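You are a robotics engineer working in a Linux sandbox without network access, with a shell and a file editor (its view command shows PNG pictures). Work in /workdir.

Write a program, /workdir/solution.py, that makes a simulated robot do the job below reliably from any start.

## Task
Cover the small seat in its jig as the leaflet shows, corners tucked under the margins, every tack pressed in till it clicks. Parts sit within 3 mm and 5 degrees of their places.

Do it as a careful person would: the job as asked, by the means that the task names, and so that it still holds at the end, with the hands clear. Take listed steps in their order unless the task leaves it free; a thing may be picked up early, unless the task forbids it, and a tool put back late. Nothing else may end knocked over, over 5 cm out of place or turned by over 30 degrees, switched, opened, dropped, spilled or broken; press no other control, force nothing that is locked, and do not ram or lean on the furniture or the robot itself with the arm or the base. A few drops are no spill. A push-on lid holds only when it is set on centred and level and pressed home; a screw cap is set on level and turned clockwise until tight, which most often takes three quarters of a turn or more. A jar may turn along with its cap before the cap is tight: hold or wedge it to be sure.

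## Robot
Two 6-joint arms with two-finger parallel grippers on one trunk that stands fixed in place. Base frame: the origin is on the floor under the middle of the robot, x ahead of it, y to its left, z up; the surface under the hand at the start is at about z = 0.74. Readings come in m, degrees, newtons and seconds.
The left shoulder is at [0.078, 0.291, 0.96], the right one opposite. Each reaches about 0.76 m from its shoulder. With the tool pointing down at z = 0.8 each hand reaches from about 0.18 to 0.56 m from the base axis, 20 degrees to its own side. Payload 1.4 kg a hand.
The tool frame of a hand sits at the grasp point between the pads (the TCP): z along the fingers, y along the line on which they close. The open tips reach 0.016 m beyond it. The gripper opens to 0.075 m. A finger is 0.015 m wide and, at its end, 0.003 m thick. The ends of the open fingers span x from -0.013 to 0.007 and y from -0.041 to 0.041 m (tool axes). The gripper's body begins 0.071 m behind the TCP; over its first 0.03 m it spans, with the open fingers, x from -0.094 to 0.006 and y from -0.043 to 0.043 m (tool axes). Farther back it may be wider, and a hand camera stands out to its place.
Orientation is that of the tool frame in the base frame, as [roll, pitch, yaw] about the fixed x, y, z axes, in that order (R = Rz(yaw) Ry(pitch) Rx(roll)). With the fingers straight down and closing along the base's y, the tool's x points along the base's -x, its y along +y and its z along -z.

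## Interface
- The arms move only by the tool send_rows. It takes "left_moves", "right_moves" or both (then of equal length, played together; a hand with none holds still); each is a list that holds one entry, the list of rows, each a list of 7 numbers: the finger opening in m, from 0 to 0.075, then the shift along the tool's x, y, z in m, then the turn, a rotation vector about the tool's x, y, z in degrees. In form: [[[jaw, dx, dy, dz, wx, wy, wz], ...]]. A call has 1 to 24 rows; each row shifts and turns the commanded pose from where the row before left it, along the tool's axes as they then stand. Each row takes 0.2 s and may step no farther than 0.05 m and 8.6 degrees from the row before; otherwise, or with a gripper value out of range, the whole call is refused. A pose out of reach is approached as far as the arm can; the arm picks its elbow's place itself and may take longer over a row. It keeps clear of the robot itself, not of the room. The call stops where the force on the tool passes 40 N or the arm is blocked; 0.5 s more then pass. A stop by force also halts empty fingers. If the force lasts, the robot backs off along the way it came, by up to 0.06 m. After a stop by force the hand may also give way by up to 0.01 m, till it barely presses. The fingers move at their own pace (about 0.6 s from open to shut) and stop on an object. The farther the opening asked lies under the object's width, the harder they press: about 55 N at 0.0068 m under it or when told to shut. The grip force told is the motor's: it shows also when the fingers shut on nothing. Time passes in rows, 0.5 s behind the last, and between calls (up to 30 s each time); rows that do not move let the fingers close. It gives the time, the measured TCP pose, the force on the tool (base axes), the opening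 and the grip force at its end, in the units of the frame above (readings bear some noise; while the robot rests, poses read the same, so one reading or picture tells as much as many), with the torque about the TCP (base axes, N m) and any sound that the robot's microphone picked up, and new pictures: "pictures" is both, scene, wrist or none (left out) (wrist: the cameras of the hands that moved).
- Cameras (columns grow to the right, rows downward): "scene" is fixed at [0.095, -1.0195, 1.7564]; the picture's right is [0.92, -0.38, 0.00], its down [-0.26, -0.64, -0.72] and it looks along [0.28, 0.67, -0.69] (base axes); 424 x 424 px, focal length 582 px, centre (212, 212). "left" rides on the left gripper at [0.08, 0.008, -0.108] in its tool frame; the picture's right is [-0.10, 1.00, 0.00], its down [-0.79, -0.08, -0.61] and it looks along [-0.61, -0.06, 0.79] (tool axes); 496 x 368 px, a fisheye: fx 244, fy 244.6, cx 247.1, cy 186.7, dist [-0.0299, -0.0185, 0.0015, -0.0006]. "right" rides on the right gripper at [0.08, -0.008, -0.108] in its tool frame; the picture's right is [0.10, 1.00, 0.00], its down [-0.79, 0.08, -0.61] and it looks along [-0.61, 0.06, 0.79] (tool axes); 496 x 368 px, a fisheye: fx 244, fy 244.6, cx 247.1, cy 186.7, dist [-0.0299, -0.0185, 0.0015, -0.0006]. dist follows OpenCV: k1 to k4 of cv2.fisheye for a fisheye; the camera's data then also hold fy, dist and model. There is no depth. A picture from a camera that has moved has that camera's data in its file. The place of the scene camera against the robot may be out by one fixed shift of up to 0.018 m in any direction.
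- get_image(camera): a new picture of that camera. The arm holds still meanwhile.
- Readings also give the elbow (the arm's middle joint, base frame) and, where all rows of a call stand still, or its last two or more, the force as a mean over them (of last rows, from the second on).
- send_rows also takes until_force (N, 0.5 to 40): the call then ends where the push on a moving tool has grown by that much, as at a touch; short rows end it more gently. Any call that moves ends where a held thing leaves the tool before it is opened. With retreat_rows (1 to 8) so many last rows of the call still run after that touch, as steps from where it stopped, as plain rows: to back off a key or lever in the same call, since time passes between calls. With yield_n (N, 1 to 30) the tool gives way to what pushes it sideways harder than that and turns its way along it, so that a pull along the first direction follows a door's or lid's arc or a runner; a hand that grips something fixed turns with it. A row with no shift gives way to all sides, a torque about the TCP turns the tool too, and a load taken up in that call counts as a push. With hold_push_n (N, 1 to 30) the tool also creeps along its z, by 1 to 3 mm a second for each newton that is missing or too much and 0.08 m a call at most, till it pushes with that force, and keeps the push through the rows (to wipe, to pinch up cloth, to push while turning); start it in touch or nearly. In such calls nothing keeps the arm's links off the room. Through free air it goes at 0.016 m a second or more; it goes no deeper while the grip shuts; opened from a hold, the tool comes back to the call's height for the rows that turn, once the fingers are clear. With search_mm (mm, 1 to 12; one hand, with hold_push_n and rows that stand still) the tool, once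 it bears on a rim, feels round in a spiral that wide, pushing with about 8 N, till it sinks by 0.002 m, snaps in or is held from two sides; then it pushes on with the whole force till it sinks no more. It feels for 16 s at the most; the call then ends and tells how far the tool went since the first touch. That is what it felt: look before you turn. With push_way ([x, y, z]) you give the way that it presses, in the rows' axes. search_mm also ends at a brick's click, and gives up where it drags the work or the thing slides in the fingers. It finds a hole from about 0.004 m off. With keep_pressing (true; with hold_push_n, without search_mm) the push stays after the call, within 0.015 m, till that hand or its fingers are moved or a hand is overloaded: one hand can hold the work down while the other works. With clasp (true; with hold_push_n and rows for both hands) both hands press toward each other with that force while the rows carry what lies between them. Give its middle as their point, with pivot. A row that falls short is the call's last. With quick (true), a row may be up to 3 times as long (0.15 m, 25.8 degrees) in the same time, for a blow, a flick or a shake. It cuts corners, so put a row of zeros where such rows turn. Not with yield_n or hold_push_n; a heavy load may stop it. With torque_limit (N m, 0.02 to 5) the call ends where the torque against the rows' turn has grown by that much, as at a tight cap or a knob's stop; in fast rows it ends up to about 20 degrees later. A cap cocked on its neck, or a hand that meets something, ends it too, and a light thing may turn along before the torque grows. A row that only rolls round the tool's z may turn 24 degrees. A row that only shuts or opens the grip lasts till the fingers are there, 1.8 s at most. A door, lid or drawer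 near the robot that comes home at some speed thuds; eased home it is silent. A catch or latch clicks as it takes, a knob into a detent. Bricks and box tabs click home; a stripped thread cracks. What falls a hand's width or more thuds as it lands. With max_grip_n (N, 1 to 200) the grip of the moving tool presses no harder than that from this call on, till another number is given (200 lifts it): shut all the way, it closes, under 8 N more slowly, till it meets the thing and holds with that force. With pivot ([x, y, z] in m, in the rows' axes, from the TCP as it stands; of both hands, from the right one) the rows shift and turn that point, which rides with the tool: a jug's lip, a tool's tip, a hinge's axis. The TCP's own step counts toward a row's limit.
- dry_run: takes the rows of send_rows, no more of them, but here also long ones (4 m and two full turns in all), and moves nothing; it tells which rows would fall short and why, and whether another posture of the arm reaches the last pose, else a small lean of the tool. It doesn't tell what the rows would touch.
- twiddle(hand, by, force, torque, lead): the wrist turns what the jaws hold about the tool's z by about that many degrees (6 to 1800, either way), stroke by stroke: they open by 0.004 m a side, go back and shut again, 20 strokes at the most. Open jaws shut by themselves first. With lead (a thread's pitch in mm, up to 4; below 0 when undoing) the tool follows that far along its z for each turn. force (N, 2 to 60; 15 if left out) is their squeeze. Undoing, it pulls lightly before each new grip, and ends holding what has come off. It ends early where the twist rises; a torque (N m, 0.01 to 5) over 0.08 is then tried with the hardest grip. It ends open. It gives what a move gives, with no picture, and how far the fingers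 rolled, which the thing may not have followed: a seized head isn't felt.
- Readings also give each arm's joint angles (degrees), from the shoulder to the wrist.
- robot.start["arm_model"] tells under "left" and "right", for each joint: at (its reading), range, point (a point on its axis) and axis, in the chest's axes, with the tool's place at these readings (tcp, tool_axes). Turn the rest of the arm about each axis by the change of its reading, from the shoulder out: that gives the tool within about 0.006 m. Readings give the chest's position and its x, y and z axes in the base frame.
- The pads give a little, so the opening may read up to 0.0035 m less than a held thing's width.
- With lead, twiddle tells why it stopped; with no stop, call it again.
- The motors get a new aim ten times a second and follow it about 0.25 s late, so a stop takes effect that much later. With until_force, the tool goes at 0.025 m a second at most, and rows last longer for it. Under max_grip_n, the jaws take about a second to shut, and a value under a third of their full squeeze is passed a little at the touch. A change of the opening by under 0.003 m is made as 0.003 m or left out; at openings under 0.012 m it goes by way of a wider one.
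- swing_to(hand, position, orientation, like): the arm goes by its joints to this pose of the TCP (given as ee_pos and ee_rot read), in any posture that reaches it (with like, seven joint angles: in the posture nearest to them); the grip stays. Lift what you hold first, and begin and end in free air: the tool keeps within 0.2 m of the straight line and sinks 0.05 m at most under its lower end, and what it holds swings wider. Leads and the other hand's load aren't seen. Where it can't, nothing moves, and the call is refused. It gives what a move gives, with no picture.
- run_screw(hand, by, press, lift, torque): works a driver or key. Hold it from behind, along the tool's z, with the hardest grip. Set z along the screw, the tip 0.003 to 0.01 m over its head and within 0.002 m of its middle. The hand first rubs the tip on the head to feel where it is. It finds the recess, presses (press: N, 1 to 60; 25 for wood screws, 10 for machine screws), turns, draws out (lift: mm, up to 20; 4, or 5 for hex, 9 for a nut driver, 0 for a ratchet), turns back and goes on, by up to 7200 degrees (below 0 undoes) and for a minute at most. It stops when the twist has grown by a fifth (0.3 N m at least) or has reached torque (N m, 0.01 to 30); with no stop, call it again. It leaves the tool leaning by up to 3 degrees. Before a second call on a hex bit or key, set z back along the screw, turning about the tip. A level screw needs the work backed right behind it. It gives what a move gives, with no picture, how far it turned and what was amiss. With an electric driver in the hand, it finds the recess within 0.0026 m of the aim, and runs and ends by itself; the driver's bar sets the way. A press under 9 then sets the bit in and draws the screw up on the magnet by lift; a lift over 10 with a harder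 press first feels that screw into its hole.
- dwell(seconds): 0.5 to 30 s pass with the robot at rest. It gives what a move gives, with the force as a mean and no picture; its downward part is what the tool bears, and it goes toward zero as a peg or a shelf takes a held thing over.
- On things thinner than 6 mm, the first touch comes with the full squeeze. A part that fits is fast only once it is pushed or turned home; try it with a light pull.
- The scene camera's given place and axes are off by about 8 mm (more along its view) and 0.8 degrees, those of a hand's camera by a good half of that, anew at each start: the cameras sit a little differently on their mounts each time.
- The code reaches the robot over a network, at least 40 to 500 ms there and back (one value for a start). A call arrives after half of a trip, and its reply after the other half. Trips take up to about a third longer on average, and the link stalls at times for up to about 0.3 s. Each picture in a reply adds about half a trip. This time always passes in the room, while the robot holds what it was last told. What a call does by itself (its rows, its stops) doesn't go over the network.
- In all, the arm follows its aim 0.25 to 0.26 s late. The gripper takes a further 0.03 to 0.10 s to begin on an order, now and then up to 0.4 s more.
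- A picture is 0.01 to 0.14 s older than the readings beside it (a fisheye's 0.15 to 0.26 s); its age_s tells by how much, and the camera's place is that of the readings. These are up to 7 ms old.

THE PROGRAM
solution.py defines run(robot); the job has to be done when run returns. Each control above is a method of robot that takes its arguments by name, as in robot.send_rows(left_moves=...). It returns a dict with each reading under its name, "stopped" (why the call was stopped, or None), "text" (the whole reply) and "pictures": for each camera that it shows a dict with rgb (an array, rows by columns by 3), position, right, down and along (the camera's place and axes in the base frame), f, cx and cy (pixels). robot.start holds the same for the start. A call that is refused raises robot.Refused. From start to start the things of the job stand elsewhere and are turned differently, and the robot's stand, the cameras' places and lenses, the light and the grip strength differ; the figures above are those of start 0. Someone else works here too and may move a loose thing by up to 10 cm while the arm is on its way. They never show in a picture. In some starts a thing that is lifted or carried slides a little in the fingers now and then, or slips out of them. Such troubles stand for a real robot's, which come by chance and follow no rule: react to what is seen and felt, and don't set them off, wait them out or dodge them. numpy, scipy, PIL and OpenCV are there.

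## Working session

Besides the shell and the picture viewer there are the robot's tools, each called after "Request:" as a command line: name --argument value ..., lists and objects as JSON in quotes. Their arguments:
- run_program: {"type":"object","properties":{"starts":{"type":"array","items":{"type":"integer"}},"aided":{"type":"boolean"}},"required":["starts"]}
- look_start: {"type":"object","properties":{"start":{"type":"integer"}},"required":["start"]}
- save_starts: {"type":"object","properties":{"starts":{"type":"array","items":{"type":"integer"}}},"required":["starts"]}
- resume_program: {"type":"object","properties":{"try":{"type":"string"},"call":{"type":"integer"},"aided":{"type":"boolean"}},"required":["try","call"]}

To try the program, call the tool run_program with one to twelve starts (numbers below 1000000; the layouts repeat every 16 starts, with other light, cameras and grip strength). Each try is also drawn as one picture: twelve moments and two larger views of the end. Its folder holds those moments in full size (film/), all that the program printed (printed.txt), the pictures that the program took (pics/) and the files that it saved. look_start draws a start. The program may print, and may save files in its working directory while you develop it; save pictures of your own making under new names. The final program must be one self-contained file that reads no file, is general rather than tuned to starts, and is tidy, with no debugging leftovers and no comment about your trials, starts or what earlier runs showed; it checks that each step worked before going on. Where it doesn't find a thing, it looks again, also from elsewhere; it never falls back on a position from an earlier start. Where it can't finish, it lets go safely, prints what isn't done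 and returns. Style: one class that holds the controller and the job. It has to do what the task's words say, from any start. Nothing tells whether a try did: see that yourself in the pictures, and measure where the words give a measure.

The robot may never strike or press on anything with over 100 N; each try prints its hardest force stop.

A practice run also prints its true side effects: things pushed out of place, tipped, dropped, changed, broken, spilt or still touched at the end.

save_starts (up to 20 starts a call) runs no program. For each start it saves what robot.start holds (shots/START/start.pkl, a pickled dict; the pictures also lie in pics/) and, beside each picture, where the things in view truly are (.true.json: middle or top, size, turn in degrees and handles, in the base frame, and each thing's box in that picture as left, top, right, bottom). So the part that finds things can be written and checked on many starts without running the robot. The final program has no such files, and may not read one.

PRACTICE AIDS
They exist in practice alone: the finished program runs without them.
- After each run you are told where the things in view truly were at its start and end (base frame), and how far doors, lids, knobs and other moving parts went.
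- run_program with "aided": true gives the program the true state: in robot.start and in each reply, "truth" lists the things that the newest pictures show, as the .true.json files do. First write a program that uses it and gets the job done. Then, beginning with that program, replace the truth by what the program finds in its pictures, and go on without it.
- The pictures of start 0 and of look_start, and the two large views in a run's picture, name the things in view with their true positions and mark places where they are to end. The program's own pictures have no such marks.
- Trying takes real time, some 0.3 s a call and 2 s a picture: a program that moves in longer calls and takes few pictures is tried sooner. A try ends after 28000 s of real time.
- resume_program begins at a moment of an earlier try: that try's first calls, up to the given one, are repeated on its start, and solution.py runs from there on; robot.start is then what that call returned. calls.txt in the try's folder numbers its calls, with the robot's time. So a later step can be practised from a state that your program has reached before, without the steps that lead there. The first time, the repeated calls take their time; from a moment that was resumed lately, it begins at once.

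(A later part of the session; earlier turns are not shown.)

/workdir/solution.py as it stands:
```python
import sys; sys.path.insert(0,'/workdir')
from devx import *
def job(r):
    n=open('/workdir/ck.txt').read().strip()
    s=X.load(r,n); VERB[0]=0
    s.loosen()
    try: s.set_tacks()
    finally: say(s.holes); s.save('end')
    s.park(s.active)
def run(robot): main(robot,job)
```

View /workdir/v/a.png

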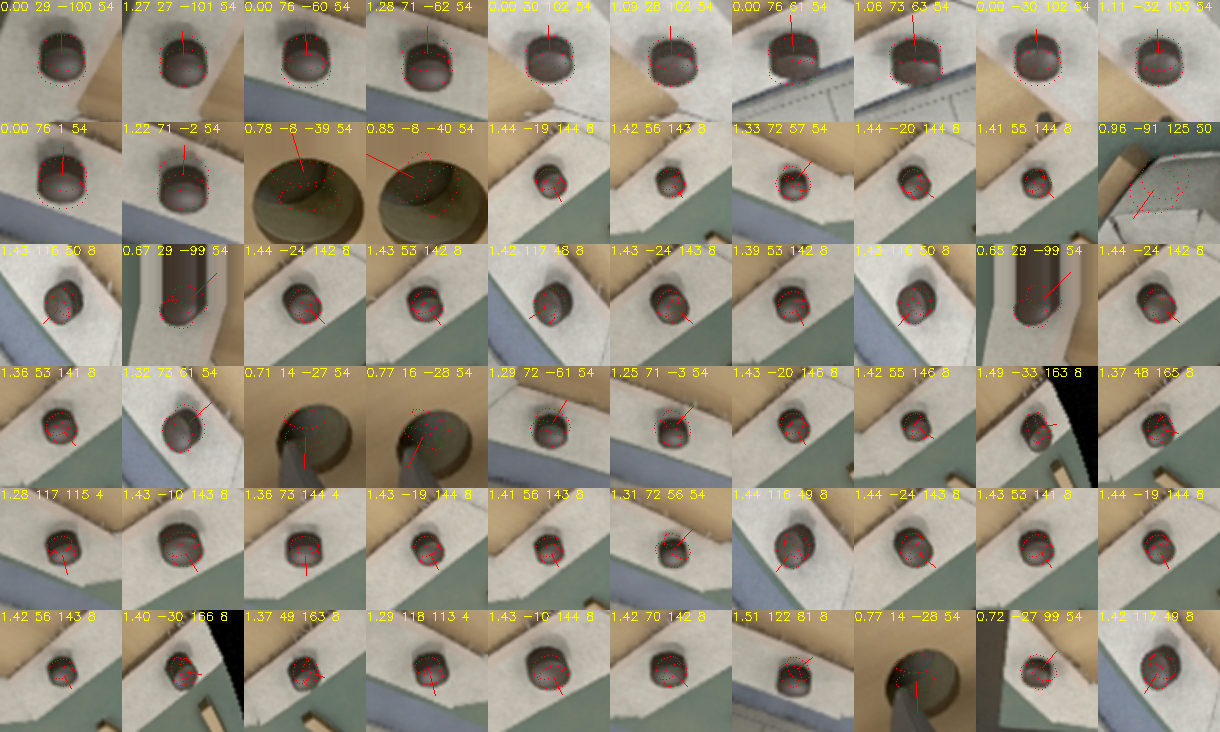

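```bash
cd /workdir && wc -l core.py devx.py solution.py && sed -n 1,520p core.py
```

```text
  1740 core.py
   134 devx.py
    10 solution.py
  1884 total
from itertools import islice, product
from types import SimpleNamespace as Bag

import cv2
import numpy as np
from scipy.linalg import block_diag, solve_triangular
from scipy.spatial.transform import Rotation

SIDES = ('left', 'right')
JOINTS = [0, 1, 3, 4, 5, 6]
UP = np.array([0., 0., 1.])
TIP = 0.016

# The jig's frame: origin on the mat under the middle of the seat, x away from the robot, z up.
RACK_HOLES = np.array([(-0.145, s * 0.305 + k * 0.045, 0.015) for s in (1, -1) for k in range(-2, 3)])
PLY_HOLES = np.array([(s * 0.076, k * 0.06, 0.) for s in (1, -1) for k in (-1, 0, 1)]
                     + [(s * 0.03, k * 0.101, 0.) for s in (1, -1) for k in (1, -1)])

FINGER_HOLES = np.array([(0., 0.029, 0.), (0., -0.029, 0.)])
FINGER_HOLE_RADIUS, EYELET_RADIUS, EYELET_OUT, FLAP_LENGTH = 0.016, 0.0057, 0.0205, 0.035
LEANS = [(0, 0, 0)] + [(0, k, 0) for k in (-21, -14, -7, 7, 14, 21)] + [(k, 0, 0) for k in (-16, -8, 8, 16)]
SLAB_CORNERS = np.array([(i * 0.094, k * 0.119, 0.) for i in (1, -1) for k in (1, -1)])
CIRCLE = np.array([(np.cos(a), np.sin(a)) for a in np.arange(32) * np.pi / 16])
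TABLE, TABLE_EDGE, TABLE_END, MAT_FRONT, MAT_BACK, MAT_SIDE = -0.012, -0.236, -0.495, -0.21, 0.15, 0.44
FIXTURES = [(TABLE_EDGE, 1, TABLE_END, 1, -1, TABLE), (MAT_FRONT, MAT_BACK, -MAT_SIDE, MAT_SIDE, -1, 0),
            (-0.157, -0.133, 0.1925, 0.4175, -1, 0.015), (-0.157, -0.133, -0.4175, -0.1925, -1, 0.015),
            (0.16, 1, -0.22, 0.22, -1, 0.06), (0.185, 1, -0.22, 0.22, -1, 0.14), (0.22, 1, -0.22, 0.22, -1, 0.32)]
MAT_COLOUR = np.array([74., 90., 78.], np.float32)
HEAD_RADIUS, HEAD_HALF, PIN_RADIUS, PIN_END = 0.008, 0.004, 0.0018, 0.018
GRIP_WIDTHS = {'head': 0.015, 'pin': 0.0028, 'ends': 0.021}
STEEP, CARRY, RIM, TACK_TOP = 33, 0.098, 0.046, 0.058
TACK_GROUNDS = [(-0.14, 0.09), (-0.14, 0.27), (-0.14, 0.44), (0.02, 0.42), (0.02, 0.22), (0., 0.04), (-0.1, 0.57)]
SURVEY = [(-0.05, 0.3, 0.13, 0, 5), (-0.12, 0.3, 0.09, 0, 0), (-0.11, 0.28, 0.1, 60, 10), (-0.11, 0.3, 0.1, -70, 5),
          (-0.03, 0.305, 0.1, 0, 25), (-0.13, 0.22, 0.09, -20, -15), (-0.1, 0.16, 0.14, -50, 10),
          (-0.08, 0.08, 0.16, -35, 25), (-0.03, 0.04, 0.14, -25, 38)]
FEELERS = 0.001 * np.array([(0, 0), (2.5, 0), (-2.5, 0), (0, 2.5), (0, -2.5), (5, 0), (-5, 0)])
RUN_UPS = (0.009, 0.014, 0.019, 0.025, 0.031)
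BATTENS = [(x - 0.008, x + 0.008, y - 0.11, y + 0.11, -1, 0.008) for x in (-0.035, 0.085) for y in (0.305, -0.305)]
FINGERTIP = np.array([0.005, 0., 0.0165])

# A finger's outline in the tool's axes: x, z and its thickness there.
FINGER = np.array([(0.006, -0.051, 0.023), (0.006, -0.03, 0.014), (0.006, -0.015, 0.008), (0.006, -0.006, 0.006),
                   (0.006, 0., 0.0045), (0.006, 0.005, 0.0037), (0.006, 0.01, 0.003), (0.006, 0.0145, 0.0025),
                   (0.002, 0.0165, 0.0025), (-0.004, 0.0165, 0.0025), (-0.009, 0.014, 0.0025), (-0.013, 0.011, 0.003),
                   (-0.018, 0.007, 0.0035), (-0.024, 0.002, 0.0045), (-0.033, -0.005, 0.006), (-0.048, -0.017, 0.009),
                   (-0.07, -0.034, 0.016), (-0.092, -0.051, 0.023)])
SHUT_FINGERS = np.vstack([np.linspace(a, b, 6)[:, [0, 2, 1]] * [1, side, 1] for a, b in zip(FINGER, FINGER[1:])
                          for side in (1, -1)])
# Balls (x, y, z, radius) that cover the rest of the hand: the rail, the motor, the wrist and the camera.
HAND = np.array([(x, y, -0.08, 0.02) for x in (-0.012, -0.044, -0.078) for y in (-0.032, 0, 0.032)]
                + [(-0.044, 0, -0.125, 0.036), (-0.044, 0, -0.19, 0.055), (0.086, 0, -0.117, 0.012)]
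                + [(x, 0, -0.12, 0.008) for x in (0.01, 0.035, 0.06)])

# An arm's errors: joint zeros, camera shift and turn, base shift and tilt, sag, link lengths, play, lens.
ZERO, SHIFT, TURN, BASE, TILT, SAG, LINK, PLAY, LENS = (
    slice(a, b) for a, b in zip((0, 6, 9, 12, 15, 17, 21, 23, 26), (6, 9, 12, 15, 17, 21, 23, 26, 29)))
ARM_PRIOR = np.r_[np.zeros(17), np.radians([0.03, 0.1, 0.8, 0.8]), 0, 0, np.radians([0.11, 0.04, 0.04]), 0, 0.5, 0.5]
ARM_SPREAD = np.r_[np.radians([2, 1, 1, 1.5, 1.5, 4]), 0.005, 0.003, 0.006, np.radians([0.4] * 3), [0.015] * 3,
                   np.radians([1, 1]), np.radians([0.08, 0.12, 0.4, 1]), 0.001, 0.001, np.radians([0.05] * 3),
                   0.002, 0.4, 0.4]
QUIVER = np.radians([1.8, 2.4, 1.2])
SLACK = np.radians([0.06, 0.04, 0.05, 0.1, 0.08, 0.08])


def unit(v):
    v = np.asarray(v, float)
    return v / np.linalg.norm(v, axis=-1, keepdims=True)


def skew(v):
    return np.array([[0, -v[2], v[1]], [v[2], 0, -v[0]], [-v[1], v[0], 0]])


def turn(v):
    """The rotation matrix of a rotation vector."""
    return cv2.Rodrigues(np.asarray(v, float))[0]


def rotvec(rot):
    return Rotation.from_matrix(rot).as_rotvec()


def squared(rot):
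    u, _, v = np.linalg.svd(rot)
    return u @ v


def about_z(degrees):
    return turn(UP * np.radians(degrees))


def wrap(degrees):
    return (degrees + 180) % 360 - 180


def bearing(v):
    return np.degrees(np.arctan2(v[1], v[0]))


def attitude(yaw=0., pitch=0., roll=0.):
    """A tool that faces along yaw, its fingers swung forward by pitch and to the right by roll."""
    return (about_z(yaw) @ turn([-np.radians(roll), 0, 0]) @ turn([0, -np.radians(pitch), 0])
            @ np.diag([-1., 1., -1.]))


def forward(arm, q):
    """Tool place and axes, joint points and joint axes at the joint angles q (radians)."""
    rot, shift, points, axes = np.eye(3), np.zeros(3), [], []
    for point, axis, angle in zip(arm.points, arm.axes, q - arm.q0):
        points.append(rot @ point + shift)
        axes.append(rot @ axis)
        rot = rot @ turn(axis * angle)
        shift = points[-1] - rot @ point
    return rot @ arm.tcp + shift, rot @ arm.tool, np.array(points), np.array(axes)


def inverse(arm, pos, rot, q):
    """Joint angles near q for a tool pose, or None."""
    last = np.inf
    for _ in range(40):
        p, r, points, axes = forward(arm, q)
        miss = np.r_[pos - p, 0.2 * rotvec(rot @ r.T)]
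        size = np.linalg.norm(miss)
        if size < 2e-5:
            return q
        if abs(last - size) < 1e-5:
            break
        last = size
        jac = np.vstack([np.cross(axes, p - points).T, 0.2 * axes.T])
        step = np.linalg.solve(jac.T @ jac + 1e-6 * np.eye(6), jac.T @ miss)
        q = np.clip(q + step * min(1, 0.5 / np.abs(step).max()), arm.low, arm.high)
    return None


def weight_torques(rot, points, axes):
    """About what the arm's own weight puts on joints two to five."""
    masses = [((points[1] + points[2]) / 2, 1.3), ((points[2] + points[3]) / 2, 1.0), (points[3], 0.4),
              (points[4], 0.4), (points[5] + 0.03 * rot[:, 2], 0.7)]
    torques = []
    for j in range(1, 5):
        lever = sum(mass * (place - points[j]) for place, mass in masses[j - 1:])
        torques.append(9.81 * (axes[j, 1] * lever[0] - axes[j, 0] * lever[1]))
    return np.array(torques)


def to_pixels(lens, points):
    """Pixels of points that are given in the camera's axes."""
    r = np.hypot(points[..., 0], points[..., 1]) + 1e-12
    angle = np.arctan2(r, points[..., 2])
    if lens.dist is None:
        bent = np.tan(np.minimum(angle, 1.5))
    else:
        bent = angle * np.polyval(np.r_[lens.dist[::-1], 1], np.minimum(angle, 1.6) ** 2)
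    return points[..., :2] * (bent / r)[..., None] * lens.focal + lens.centre


def to_rays(lens, pixels):
    m = (np.asarray(pixels, float) - lens.centre) / lens.focal
    bent = np.linalg.norm(m, axis=-1) + 1e-12
    angle = np.arctan(bent)
    if lens.dist is not None:
        for _ in range(8):
            angle = bent / np.polyval(np.r_[lens.dist[::-1], 1], angle ** 2)
    return np.concatenate([m * (np.sin(angle) / bent)[..., None], np.cos(angle)[..., None]], -1)


def project(view, points):
    return to_pixels(view.lens, (np.asarray(points, float) - view.pos) @ view.rot)


def on_level(view, pixels, z):
    rays = to_rays(view.lens, pixels) @ view.rot.T
    return view.pos + rays * ((z - view.pos[2]) / np.minimum(rays[..., 2], -1e-6))[..., None]


def sample(image, pixels):
    flat = np.asarray(pixels, np.float32).reshape(-1, 2)
    grid = np.resize(flat, (-(-len(flat) // 1024), 1024, 2))
    values = cv2.remap(image, grid, None, cv2.INTER_LINEAR)
    return values.reshape(-1, *image.shape[2:])[:len(flat)].reshape(*np.shape(pixels)[:-1], *image.shape[2:])


def wood_holes(rgb):
    """Middles of the small dark spots that have wood all round."""
    red = rgb[..., 0]
    ground = cv2.blur(cv2.morphologyEx(rgb, cv2.MORPH_CLOSE, cv2.getStructuringElement(cv2.MORPH_ELLIPSE, (17, 17))),
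                      (5, 5))
    woody = (ground[..., 0] > 1.1 * ground[..., 1]) & (ground[..., 1] > 1.15 * ground[..., 2]) & (ground[..., 0] > 40)
    count, labels, boxes, _ = cv2.connectedComponentsWithStats(((red < 0.7 * ground[..., 0]) & woody).astype(np.uint8))
    found = []
    for i in range(1, count):
        x, y, w, h, area = boxes[i]
        if area < 3 or max(w, h) > 18 or min(x, y, red.shape[1] - x - w, red.shape[0] - y - h) < 4:
            continue
        window = np.s_[y - 3:y + h + 3, x - 3:x + w + 3]
        spot = (labels[window] == i).astype(np.uint8)
        inner = cv2.dilate(spot, np.ones((3, 3)))
        ring = rgb[window][cv2.dilate(spot, np.ones((5, 5))) > inner]
        level = np.median(ring[:, 0]) + 1e-6
        wood = (ring[:, 0] > 1.08 * ring[:, 1]) & (ring[:, 1] > 1.12 * ring[:, 2])
        weight = np.clip(0.92 - red[window] / level, 0, 0.45) * inner
        if wood.mean() > 0.95 and ring[:, 0].min() > 0.7 * level and weight.sum() > 1:
            rows, columns = np.mgrid[window]
            found.append([(weight * columns).sum() / weight.sum(), (weight * rows).sum() / weight.sum()])
    return np.array(found).reshape(-1, 2)


def match_pattern(pattern, seen, turns, reach, tolerance):
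    """Lay a flat pattern on seen points: (score, pairs, turn, shift) of the best fit."""
    best = (0, [], 0, np.zeros(2))
    middle = pattern.mean(0)
    for angle in turns if len(seen) else ():
        turned = (pattern - middle) @ about_z(angle)[:2, :2].T + middle
        offsets = seen[None] - turned[:, None]
        shifts = offsets.reshape(-1, 2)
        shifts = shifts[np.linalg.norm(shifts, axis=1) < reach]
        if not len(shifts):
            continue
        gaps = np.linalg.norm(offsets[None] - shifts[:, None, None], axis=-1)
        scores = np.clip(1 - (gaps.min(2) / tolerance) ** 2, 0, 1).sum(1) - 0.3 * np.linalg.norm(shifts, axis=1) / reach
        k = scores.argmax()
        if scores[k] > best[0]:
            pairs = [(i, row.argmin()) for i, row in enumerate(gaps[k]) if row.min() < tolerance]
            best = (scores[k], pairs, angle, shifts[k])
    return best


def ramp(values, low, high):
    return np.clip((values - low) / (high - low), 0, 1)


def looks_like(stuff, rgb):
    """From 0 to 1, how well colours fit foam, ply or linen."""
    red, green, blue = np.moveaxis(np.log(rgb + 4), -1, 0)
    if stuff == 'foam':
        return ramp(green - blue, 0.15, 0.25) * ramp(np.abs(red - green), 0.17, 0.12) * ramp(green, 3.9, 4.3)
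    if stuff == 'ply':
        return ramp(red - blue, 0.36, 0.5) * ramp(red - green, 0.1, 0.17) * ramp(red, 3.7, 4.1)
    return ramp(np.abs(red - blue), 0.42, 0.3) * ramp(red - green, -0.12, -0.07) * ramp(green, 3.7, 4.1)


def ring_map(view, centre, axes, radius, reach, stuff):
    """Places in a plane round a centre, and how much each looks like the middle of a round opening in some stuff."""
    size = int(8 * reach / radius) + 1
    places = centre + np.mgrid[-size - 10:size + 11, -size - 10:size + 11].transpose(1, 2, 0) @ axes * radius / 8
    pixels = project(view, places)
    rgb, free = sample(view.rgb, pixels), sample(view.free, pixels)
    colour, weight = np.log(rgb + 10), looks_like(stuff, rgb) * free
    total = 0
    for way in CIRCLE:
        inner, outer = (np.s_[i:i + 2 * size + 1, k:k + 2 * size + 1]
                        for i, k in (10 + np.round(r * way).astype(int) for r in (6.3, 9.9)))
        total += weight[outer] * free[inner] * np.tanh(np.linalg.norm(colour[outer] - colour[inner], axis=-1) / 0.35)
    return places[10:-10, 10:-10].reshape(-1, 3), cv2.blur(total / len(CIRCLE), (2, 2)).ravel()


def ring_middle(view, centre, axes, radius):
    """The exact middle of a round edge and the share of it that shows."""
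    radii = radius * np.linspace(0.6, 1.4, 33)
    middles = (radii[1:] + radii[:-1]) / 2
    for width in (0.3, 0.2, 0.2):
        pixels = project(view, centre + radii[:, None, None] * (CIRCLE @ axes))
        rgb = sample(view.rgb, pixels)
        slopes = np.linalg.norm(np.diff(rgb, axis=0), axis=-1) * np.exp(-((middles / radius - 1) / width) ** 2 / 2)[:, None]
        edges = middles @ slopes ** 4 / ((slopes ** 4).sum(0) + 1e-9) - radius
        shows = sample(view.free, pixels[8:-8]).all(0) & (slopes.sum(0) > 0.1 * np.linalg.norm(rgb[-1], axis=-1))
        weights, design = 1. * shows, np.c_[CIRCLE, np.ones(len(CIRCLE))]
        for _ in range(4):
            fit = np.linalg.solve((design.T * weights) @ design + np.diag([0.01, 0.01, 3]), (design.T * weights) @ edges)
            weights = shows / (1 + ((edges - design @ fit) / 0.0005) ** 2)
        centre = centre + fit[:2] @ axes
    return centre, weights.mean()


def outline_fit(view, slab, pos, rot):
    """Correct a slab's pose by its outline in a picture; None if too little of the outline fits."""
    stuff = looks_like(slab.name, cv2.GaussianBlur(view.rgb, (0, 0), 0.7)).astype(np.float32)
    sides = [(way, half, length) for way, half, length in zip(np.eye(3)[:2], slab.half, slab.half[::-1] - 0.03)]
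    outward = np.array([sign * way for way, _, _ in sides for sign in (1, -1) for _ in range(15)])
    edges = np.array([sign * half * way + along * np.cross(UP, way) for way, half, length in sides for sign in (1, -1)
                      for along in np.linspace(-length, length, 15)])
    fit = np.zeros(6)
    for reach in (40, 30, 18, 10, 6, 6):
        spread = np.array([0.004, 1e-5, 0.001, 1e-4, 0.1, 1e-4] if reach > 10 else [0.004, 0.001, 0.002, 0.005, 0.1, 0.01])
        middle, axes = pos + fit[:3], turn(fit[3:]) @ rot
        faced = ((axes.T @ (view.pos - middle) - edges) * outward).sum(1) > 0
        points = middle + (edges - np.outer(faced, slab.thickness * UP)) @ axes.T
        pixels = project(view, points)
        slopes = np.stack([project(view, points + step) - pixels for step in 1e-6 * np.eye(3)], -1) / 1e-6
        normals = unit(np.einsum('nij,nj->ni', slopes, np.cross(UP, outward) @ axes.T))[:, ::-1] * [1, -1]
        normals *= np.sign(((pixels - project(view, middle)) * normals).sum(1))[:, None]
        steps = np.arange(-reach - 3, reach + 3.1, 0.5)
        lines = pixels[:, None] + steps[:, None] * normals[:, None]
        values, free = sample(stuff, lines), sample(view.free, lines)
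        falls = (values[:, :-8] - values[:, 8:]) * free[:, :-8] * free[:, 8:]
        falls = cv2.blur(falls, (7, 1)) * (1 - 0.3 * np.abs(steps[4:-4]) / reach)
        pulls = np.einsum('ni,nij->nj', normals, slopes)
        jac = np.c_[pulls, np.cross(points - middle, pulls)]
        miss, step = steps[4:-4][falls.argmax(1)], np.zeros(6)
        for blur in (reach, reach / 3, reach / 6):
            weights = (falls.max(1) > 0.4) / (1 + ((miss - jac @ step) / blur) ** 2) ** 2
            normal = (jac.T * weights) @ jac + np.diag(spread ** -2.)
            step = np.linalg.solve(normal, (jac.T * weights) @ miss - fit / spread ** 2)
        fit += step
    return (pos + fit[:3], turn(fit[3:]) @ rot) if weights.sum() > 15 else None


def hand_balls(jaw):
    """The hand as balls (x, y, z, radius) in the tool's axes."""
    x, z, thickness = FINGER.T
    return np.vstack([np.c_[x, side * (jaw / 2 + part * thickness), z, 0 * z] for side in (1, -1) for part in (0, 1)]
                     + [HAND])


def slab_hold(pitch, roll, depth):
    """The tool's pose over the middle of a slab's top that has the fingertips in the middle of its holes."""
    rot = attitude(0, pitch, roll)
    outline = FINGER[:, :2] @ rot[:, ::2].T
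    rim = outline[:, 2].min() + depth
    lowest = outline[:, 2].argmin()
    ends = [[np.interp(rim, half[:, 2], half[:, k]) for k in range(3)] for half in (outline[lowest:], outline[lowest::-1])]
    return -np.mean(ends, 0), rot


def bounds(points, margin):
    """The box under and round some points."""
    low, high = np.min(points, 0) - margin, np.max(points, 0) + margin
    return low[0], high[0], low[1], high[1], -1, high[2]


def box_gaps(points, boxes):
    """Distances from points to boxes (x, x, y, y, z, z); below zero inside."""
    outside = np.maximum(boxes[:, 0::2] - points[:, None], points[:, None] - boxes[:, 1::2])
    return np.linalg.norm(np.maximum(outside, 0), axis=-1) + np.minimum(outside.max(-1), 0)


def tack_gaps(points, tack):
    along = (points - tack.head) @ tack.axis
    across = np.linalg.norm(points - tack.head - along[:, None] * tack.axis, axis=1)
    outside = np.c_[np.abs(along) - HEAD_HALF, across - HEAD_RADIUS]
    head = np.linalg.norm(np.maximum(outside, 0), axis=1) + np.minimum(outside.max(1), 0)
    return np.minimum(head, np.hypot(along - np.clip(along, 0, PIN_END - PIN_RADIUS), across) - PIN_RADIUS)


def tack_extent(axis, way):
    """How far a tack reaches from the middle of its head along a direction."""
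    share = axis @ way
    return max(HEAD_HALF * abs(share) + HEAD_RADIUS * np.sqrt(max(1 - share ** 2, 0)), PIN_END * share)


def finger_extent(rot, way):
    """How far the fingers reach from the tool's point along a direction."""
    return (FINGER[:, :2] @ (way @ rot)[::2]).max()


def tack_axis(yaw, rise):
    yaw, rise = np.radians(yaw), np.radians(rise)
    return np.stack([np.cos(yaw) * np.cos(rise), np.sin(yaw) * np.cos(rise), np.sin(rise) + 0 * yaw], -1)


def tack_match(patch, heads, axes):
    """How much of a patch each tack pose (the head's middle, the way of the pin) explains; about 1 at best."""
    offsets = heads - patch.eye
    scale = (patch.distance / (offsets @ patch.ray))[:, None]
    spots = (patch.grid[None] - (offsets @ patch.plane.T * scale)[:, None]) / scale[..., None]
    flat = axes @ patch.plane.T + 1e-9
    side_on, facing = np.linalg.norm(flat, axis=1)[:, None], -(axes @ patch.ray)[:, None]
    flat = flat / side_on
    along = spots[..., 0] * flat[:, :1] + spots[..., 1] * flat[:, 1:]
    across = np.abs(spots[..., 1] * flat[:, :1] - spots[..., 0] * flat[:, 1:])
    bulge = np.abs(facing) * np.sqrt(np.maximum(HEAD_RADIUS ** 2 - across ** 2, 0))
    head = ramp(np.maximum(across - HEAD_RADIUS, np.abs(along) - HEAD_HALF * side_on - bulge), 0.0007, -0.0007)
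    nearest = np.clip(along, HEAD_HALF * side_on, (PIN_END - PIN_RADIUS) * side_on)
    pin = ramp(np.hypot(along - nearest, across) - PIN_RADIUS, 0.0007, -0.0007)
    pin = pin * (1 - head * (facing < 0))
    return (head * (1 - pin)) @ patch.head + pin @ patch.pin


def make_flap(name, pivot, inward, half):
    """A piece of linen that turns about a level line: upright at 0 degrees, folded in at 90."""
    pivot, inward = np.array(pivot, float), unit(inward)
    axis = np.cross(UP, inward)
    holes = np.flatnonzero((PLY_HOLES - pivot) @ inward < 0.021)
    eyelets = np.outer(PLY_HOLES[holes] @ axis, axis) + EYELET_OUT * UP
    return Bag(name=name, pivot=pivot, inward=inward, axis=axis, half=half, holes=holes, eyelets=eyelets, part=None,
               tries=0)


class Trouble(Exception):
    """A step that didn't work."""


class SeatCoverer:
    def __init__(self, robot):
        self.robot = robot
        self.reply = robot.start
        self.arms = {side: self.make_arm(side, k) for k, side in enumerate(SIDES)}
        self.origin, self.heading = np.array([0.5, 0., 0.752]), np.eye(3)
        self.prior, spread = np.tile(ARM_PRIOR, 2), np.tile(ARM_SPREAD, 2)
        self.fit = self.prior.copy()
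        self.covariance, self.sureness = np.diag(spread ** 2), np.diag(spread ** -2.)
        self.sightings, self.tacks, self.fixtures, self.sounds, self.active = [], [], [], [], None
        self.holes, self.misses = ['empty'] * len(PLY_HOLES), np.zeros(len(PLY_HOLES))
        self.boxes = {'anything': (-0.25, 1, -1, 1, -1, 0.12)}
        self.foam = Bag(name='foam', part=None, home=np.array([0.025, 0.305, 0.038]), floor=0.004, seated=0.034, thickness=0.03,
                        half=np.array([0.091, 0.1175]), depth=0.014, squeeze=12, drop=0.016,
                        halfway=np.array([0.007, 0.272, 0.008]))
        self.ply = Bag(name='ply', part=None, home=np.array([0.025, -0.305, 0.017]), floor=0.034, seated=0.043, thickness=0.009,
                       half=np.array([0.0935, 0.119]), depth=0.012, squeeze=35, drop=0.,
                       halfway=np.array([0.007, -0.272, 0.008]), covered=False)
        self.corners = [make_flap(f'{x} {y} corner', (i * 0.085, k * 0.11, 0.044), (-i, -k, 0), 0.01)
                        for x, i in (('back', 1), ('front', -1)) for y, k in (('left', 1), ('right', -1))]
        self.margins = [make_flap('back margin', (0.0965, 0, 0.046), (-1, 0, 0), 0.095),
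                        make_flap('left margin', (0, 0.1215, 0.046), (0, -1, 0), 0.07),
                        make_flap('right margin', (0, -0.1215, 0.046), (0, 1, 0), 0.07),
                        make_flap('front margin', (-0.0965, 0, 0.046), (1, 0, 0), 0.095)]
        self.take(robot.start)
        for arm in self.arms.values():
            arm.aim = arm.now.pos, arm.now.rot

    # ---------------------------------------------------------------- the arms and their errors

    def make_arm(self, side, index):
        start = self.robot.start
        model, picture = start['arm_model'][side], start['pictures'][side]
        chest, axes = np.array(start['chest position']), np.array(start['chest axes']).T
        limits = np.radians(model['range'])[JOINTS]
        arm = Bag(side=side, params=slice(index * len(ARM_PRIOR), (index + 1) * len(ARM_PRIOR)),
                  q0=np.radians(model['at'])[JOINTS], low=limits[:, 0] + 0.03, high=limits[:, 1] - 0.03,
                  points=np.array(model['point'])[JOINTS] @ axes.T + chest,
                  axes=unit(np.array(model['axis'])[JOINTS] @ axes.T), tcp=axes @ model['tcp'] + chest,
                  tool=squared(axes @ np.array(model['tool_axes']).T), now=None, slack=np.zeros(6), slack_at=None,
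                  jaw=min(0.075, start[side + '_width']), mat=MAT_COLOUR, held=None)
        arm.low[2] = np.radians(21)
        rot = Rotation.from_euler('xyz', start[side + '_ee_rot'], degrees=True).as_matrix()
        arm.camera_pos = rot.T @ (picture['position'] - np.array(start[side + '_ee_pos']))
        arm.camera_rot = rot.T @ squared(np.array([picture[k] for k in ('right', 'down', 'along')]).T)
        arm.lens = Bag(focal=np.array([picture['f'], picture['fy']]), centre=np.array([picture['cx'], picture['cy']]),
                       dist=np.array(picture['dist']))
        return arm

    def take(self, reply):
        """Keep the readings of a reply."""
        self.reply = reply
        self.sounds.append(str(reply.get('heard')))
        for side, arm in self.arms.items():
            q = np.radians(reply[side + '_joint angles'])[JOINTS]
            lag = np.zeros(6) if arm.now is None else np.clip(arm.now.lag + (q - arm.now.q) / np.radians(0.15), -1, 1)
            arm.now = Bag(q=q, lag=lag, pos=np.array(reply[side + '_ee_pos']),
                          rot=Rotation.from_euler('xyz', reply[side + '_ee_rot'], degrees=True).as_matrix())
            arm.width, arm.force = reply[side + '_width'], self.heading.T @ reply[side + '_contact_force']

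    def true_tool(self, arm, reading, slack=0.):
        """Where the tool really is in the jig's frame at a reading, and how that depends on the arm's errors."""
        x = self.fit[arm.params]
        p0, r0, points, axes = forward(arm, reading.q)
        torques = weight_torques(r0, points, axes)
        errors = x[ZERO] + slack
        errors[1:5] += x[SAG] * torques
        errors[[0, 4, 5]] -= x[PLAY] * reading.lag[[0, 4, 5]]
        p1, r1, points, axes = forward(arm, reading.q + errors)
        links = unit(points[2:4] - points[1:3])
        frame = self.heading.T @ turn(np.r_[x[TILT], 0])
        foot = self.heading.T @ (points[0] - self.origin) + x[BASE]
        pos = foot + frame @ (p1 + reading.pos - p0 + x[LINK] @ links - points[0])
        rot = frame @ r1 @ r0.T @ reading.rot
        points, axes = foot + (points - points[0]) @ frame.T, axes @ frame.T
        joints = np.vstack([np.cross(axes, pos - points).T, axes.T])
        jac = np.zeros((6, len(x)))
        jac[:, ZERO], jac[:, SAG] = joints, joints[:, 1:5] * torques
        jac[:, PLAY] = -joints[:, [0, 4, 5]] * reading.lag[[0, 4, 5]]
        jac[:3, BASE], jac[:3, LINK] = np.eye(3), frame @ links.T
        jac[:3, TILT], jac[3:, TILT] = np.cross(self.heading[:2], pos - foot).T, self.heading[:2].T
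        return pos, rot, jac

    def slack_near(self, arm, q):
        """The joints' play as last seen; it counts only near that posture."""
        if arm.slack_at is None:
            return np.zeros(6)
        return arm.slack * np.exp(-np.sum((q - arm.slack_at) ** 2) / 0.3 ** 2)

    def tool(self, arm):
        return self.true_tool(arm, arm.now, self.slack_near(arm, arm.now.q))[:2]

    def posture(self, arm, pos, rot, near=None):
        """The reading at which the tool really has this pose, or None if it is out of reach."""
        want_pos, want_rot = self.origin + self.heading @ pos, self.heading @ rot
        if near is None:
            wrist = want_pos - 0.2 * want_rot[:, 2] - 0.044 * want_rot[:, 0] - arm.points[0]
            swing = np.radians(bearing(wrist))
            roll = np.radians(wrap(bearing([want_rot[1, 1], -want_rot[0, 1]]) - bearing(wrist)))
            sign = np.sign(arm.axes[0, 2])
            q = np.clip([sign * swing, 0.6, 1.4, 0.9, 1.57, -sign * roll], arm.low, arm.high)
            near = Bag(q=q, lag=arm.now.lag)
            near.pos, near.rot = forward(arm, q)[:2]
        wide = Bag(**{**vars(arm), 'low': arm.low - 0.1, 'high': arm.high + 0.1})
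        for _ in range(3):
            p, r, _ = self.true_tool(arm, near, self.slack_near(arm, near.q))
            goal_pos = near.pos + self.heading @ (pos - p)
            goal_rot = self.heading @ rot @ r.T @ self.heading.T @ near.rot
            q = inverse(wide, goal_pos, goal_rot, near.q)
            if q is None:
                return None
            near = Bag(q=q, lag=arm.now.lag, pos=goal_pos, rot=goal_rot)
        return near if np.all(q > arm.low) and np.all(q < arm.high) else None

    def goal(self, arm, pos, rot):
        goal = None if pos is None else self.posture(arm, pos, rot)
        if goal is None:
            raise Trouble(f'a place is out of the {arm.side} arm\'s reach')
        return goal

    def note(self, *what):
        pass

    # ---------------------------------------------------------------- seeing

    def place_view(self, view, slack=0.):
        """Give a hand camera's picture its true place and lens; returns how the place depends on the errors."""
        arm = self.arms[view.side]
```

```bash
cd /workdir && cat devx.py solution.py o.sh ck.txt
```

```text
import sys, pickle, os, traceback
sys.path.insert(0,'/workdir')
from core import *
np.set_printoptions(precision=4,suppress=True,linewidth=200)
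class Rec:
    "records calls"
    def __init__(s,robot):
        s.r=robot; s.start=robot.start; s.Refused=robot.Refused; s.log=[('start',{},robot.start)]; s.n=0; s.truth=robot.start.get('truth')
    def __getattr__(s,name):
        def f(**k):
            r=getattr(s.r,name)(**k); s.n+=1; s.log.append((name,k,r))
            if 'truth' in r: s.truth=r['truth']
            if r.get('heard') or r.get('stopped'): say(f'   !{s.n}',r.get('heard'),str(r.get('stopped'))[:100],[l for l in r['text'].split('\n') if l.startswith('stops so')])
            return r
        return f
OUT=None
def say(*a):
    global OUT
    if OUT is None: OUT=open('out.txt','w')
    print(*a,file=OUT,flush=True)
class X(SeatCoverer):
    def tru(s,name):
        return [t for t in s.robot.truth if name in t['name']]
    def loc(s,c): return np.array(c)-s.J()
    def rep(s,arm,tag=''):
        p,R=s.tool(arm); r=s.reply
        extra=[l for l in r['text'].split('\n') if not l.startswith(('left','right','chest','time_s'))]
        say(f'#{s.robot.n}',arm.side[0],tag,'t',round(r['time_s']),'p',np.round(p*1000).astype(int),'w',arm.width,)
    def note(s,arm,tag,*a):
        if tag=='held' and a[0] is not None: a=(np.round(a[0][0]*1000,1),np.degrees(rotvec(a[0][1])).round(1))
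        if tag in QUIET: return
        if a and isinstance(a[0],Bag):
            p,R=s.tool(arm) if hasattr(a[0],'width') else (0,np.eye(3))
            h=p+R@a[0].head; ax=R@a[0].axis; s.rep(arm,tag+' '+' '.join(str(x) for x in a[1:])+s.near(h+0.007*ax,ax)); return
        s.rep(arm,tag+' '+' '.join(str(x) for x in a))
        if tag in ('found',): s.slabs()
    def near(s,p,ax=None):
        if s.robot.truth and s.tru('tack'):
            t=min(s.tru('tack'),key=lambda t:np.linalg.norm(s.loc(t['centre'])-p)); return f" | mid {np.round(p*1000).astype(int)} {round(np.degrees(np.arccos(np.clip(-ax[2],-1,1))))} err {np.round((p-s.loc(t['centre']))*1000,1)} {t['tilt']} |"
        return f" | mid {np.round(p*1000).astype(int)} |"
    def flaps(s): say('   flaps',{t['name'].replace(' linen',''):t['now'] for t in s.tru('linen') if 'now' in t})
    def save(s,name):
        d={k:v for k,v in vars(s).items() if k!='robot'}
        for v in s.sightings: v.rgb=None
        pickle.dump((d,s.robot.n),open(name+'.pkl','wb')); say('CHECKPOINT',name,s.robot.n)
    @classmethod
    def load(cls,robot,path):
        s=cls.__new__(cls); d,n=pickle.load(open(path,'rb')); vars(s).update(d); s.robot=robot; robot.n=n
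        s.refresh(); return s
    def refresh(s):
        f=SeatCoverer.__new__(SeatCoverer); f.robot=Bag(start=pickle.load(open('/workdir/runs/015_start0/log.pkl','rb'))[0][2]); SeatCoverer.__init__(f,f.robot)
        if hasattr(s,'spread'): s.sureness=np.diag(s.spread**-2.); del s.spread
        for k,v in vars(f).items():
            if not hasattr(s,k): setattr(s,k,v)
        for a,b in zip(s.corners+s.margins,f.corners+f.margins): a.holes=b.holes
        for n in ('foam','ply'):
            for k,v in vars(getattr(f,n)).items():
                if k not in ('part','covered'): setattr(getattr(s,n),k,v)
        s.fixtures=FIXTURES+BATTENS
        for n in ('foam','ply'):
            if s.ply.covered: s.boxes.pop(n,None)
        for fl in s.corners+s.margins:
            if not hasattr(fl,'tries'): fl.tries=0
        for n,a in f.arms.items():
            for k,v in vars(a).items():
                if not hasattr(s.arms[n],k): setattr(s.arms[n],k,v)
    def snap(s,side): return s.robot.get_image(camera=side)
    def learn(s,v,m):
        arm=s.arms[v.side]; p0=s.tool(arm)[0]; n=SeatCoverer.learn(s,v,m)
        if VERB[0]: say('   look',v.side,len(m),n,'jump',np.round((s.tool(arm)[0]-p0)*1000,1))
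        return n
    def slabs(s):
        if s.robot.truth: say('      truth',[(t['name'][:9],np.round((np.array(t['centre'])-s.J())*1000).tolist(),t['yaw'],t['tilt']) for t in s.tru('foam')+s.tru('ply')],{t['name'].replace(' linen',''):t['now'] for t in s.tru('linen') if abs(t.get('now',-35)+35)>1})
    def J(s):
        c=np.array([[x,y,0.752] for x in (0.46,0.51,0.56) for y in (0.02,-0.03,-0.08,-0.13,-0.18)])
        return c[np.linalg.norm(c-s.origin,axis=1).argmin()]
VERB=[1]; QUIET={'held','entry','down','corner','pressed','fold'}
def main(robot,f):
    import core; core.print=say
    rec=Rec(robot)
    try: f(rec)
    except Exception: say(traceback.format_exc()); print('EXC')
    finally: pickle.dump(rec.log,open('log.pkl','wb'))
def cam_at(s,arm,cam,R):
    return np.array(cam)-R@arm.camera_pos,R

def draw_tacks(s,views,found,name,K=3):
    ims=[]
    for v,ts in zip(views,found):
        for t in ts:
            c=project(v,t.head); x,y=int(c[0]),int(c[1]); r=30
            im=cv2.getRectSubPix(v.rgb,(2*r+1,2*r+1),(x,y)); im=cv2.resize((255*(im/255)**0.7).astype(np.uint8),None,fx=K,fy=K,interpolation=cv2.INTER_CUBIC)
            e1=unit(np.cross(t.axis,[0.3,0.2,1])); e2=np.cross(t.axis,e1); A=np.linspace(0,2*np.pi,24)[:,None]
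            f=lambda P:((project(v,P)-[x-r,y-r]+0.5)*K-0.5).round().astype(np.int32)
            for k in (-1,1):
                for u in f(t.head+k*HEAD_HALF*t.axis+HEAD_RADIUS*(np.cos(A)*e1+np.sin(A)*e2)): cv2.circle(im,tuple(map(int,u)),0,(255,0,0))
            cv2.polylines(im,[f(t.head+np.outer([HEAD_HALF,PIN_END],t.axis))],False,(255,0,0))
            cv2.putText(im,'%.2f %d %d %d'%(t.score,*(t.head*1000).round()),(0,10),0,0.4,(255,255,0)); ims.append(im)
    while len(ims)%10: ims.append(0*ims[0])
    cv2.imwrite(name,np.vstack([np.hstack(ims[i:i+10]) for i in range(0,len(ims),10)])[...,::-1])

class Replay:
    "plays the replies of a logged run back"
    class Refused(Exception): pass
    def __init__(s,run):
        s.log=pickle.load(open(f'/workdir/runs/{run}/log.pkl','rb')); s.start=s.log[0][2]; s.i=0; s.n=0; s.truth=s.start.get('truth')
    def __getattr__(s,name):
        if name.startswith('__'): raise AttributeError(name)
        def f(**k):
            s.i+=1; s.n+=1
            if s.i>=len(s.log): raise StopIteration
            r=s.log[s.i][2]; s.truth=r.get('truth',s.truth); return r
        return f
def show_marks(s,v,marks=None):
    im=(255*(v.rgb/255)**0.8).astype(np.uint8).copy()
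    for m in (v.marks if marks is None else marks): cv2.circle(im,tuple(int(round(u)) for u in m[2]),5,(255,0,0),1)
    return im
def tile(ims,cols,name='/workdir/v/a.png'):
    ims=list(ims)
    while len(ims)%cols: ims.append(0*ims[0])
    cv2.imwrite(name,np.vstack([np.hstack(ims[i:i+cols]) for i in range(0,len(ims),cols)])[...,::-1])

class P(X):
    "plays only the pictures of a logged run back"
    def travel(s,*a,**k): pass
    def send(s,*a,**k): return s.reply
    def picture(s,arm):
        r=s.robot
        while True:
            r.i+=1; r.n=r.i; name,k,rep=r.log[r.i]; s.take(rep); r.truth=rep.get('truth',r.truth)
            nxt=r.log[r.i+1] if r.i+1<len(r.log) else None
            if rep.get('pictures') and not (nxt and nxt[1].get('pictures')): break
        side=list(rep['pictures'])[0]
        return s.make_view(s.arms[side],rep['pictures'][side])
import sys; sys.path.insert(0,'/workdir')
from devx import *
def job(r):
    n=open('/workdir/ck.txt').read().strip()
    s=X.load(r,n); VERB[0]=0
    s.loosen()
    try: s.set_tacks()
    finally: say(s.holes); s.save('end')
    s.park(s.active)
def run(robot): main(robot,job)
#!/bin/bash
# show out.txt of a run
for d in runs/$1*; do echo "== $d"; cat $d/out.txt | grep -v '^  File\|^    [a-z~^]\|^Trace\|^ *[~^]*$' | sed 's/drilled s/ply/; s/firm foam/foam/; s/\.0,/,/g; s/\.0\]/]/g; s/  */ /g' | cut -c1-${2:-200} | sed -n "${3:-1,400}p"; done
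/workdir/runs/025_start0/folded.pkl
```

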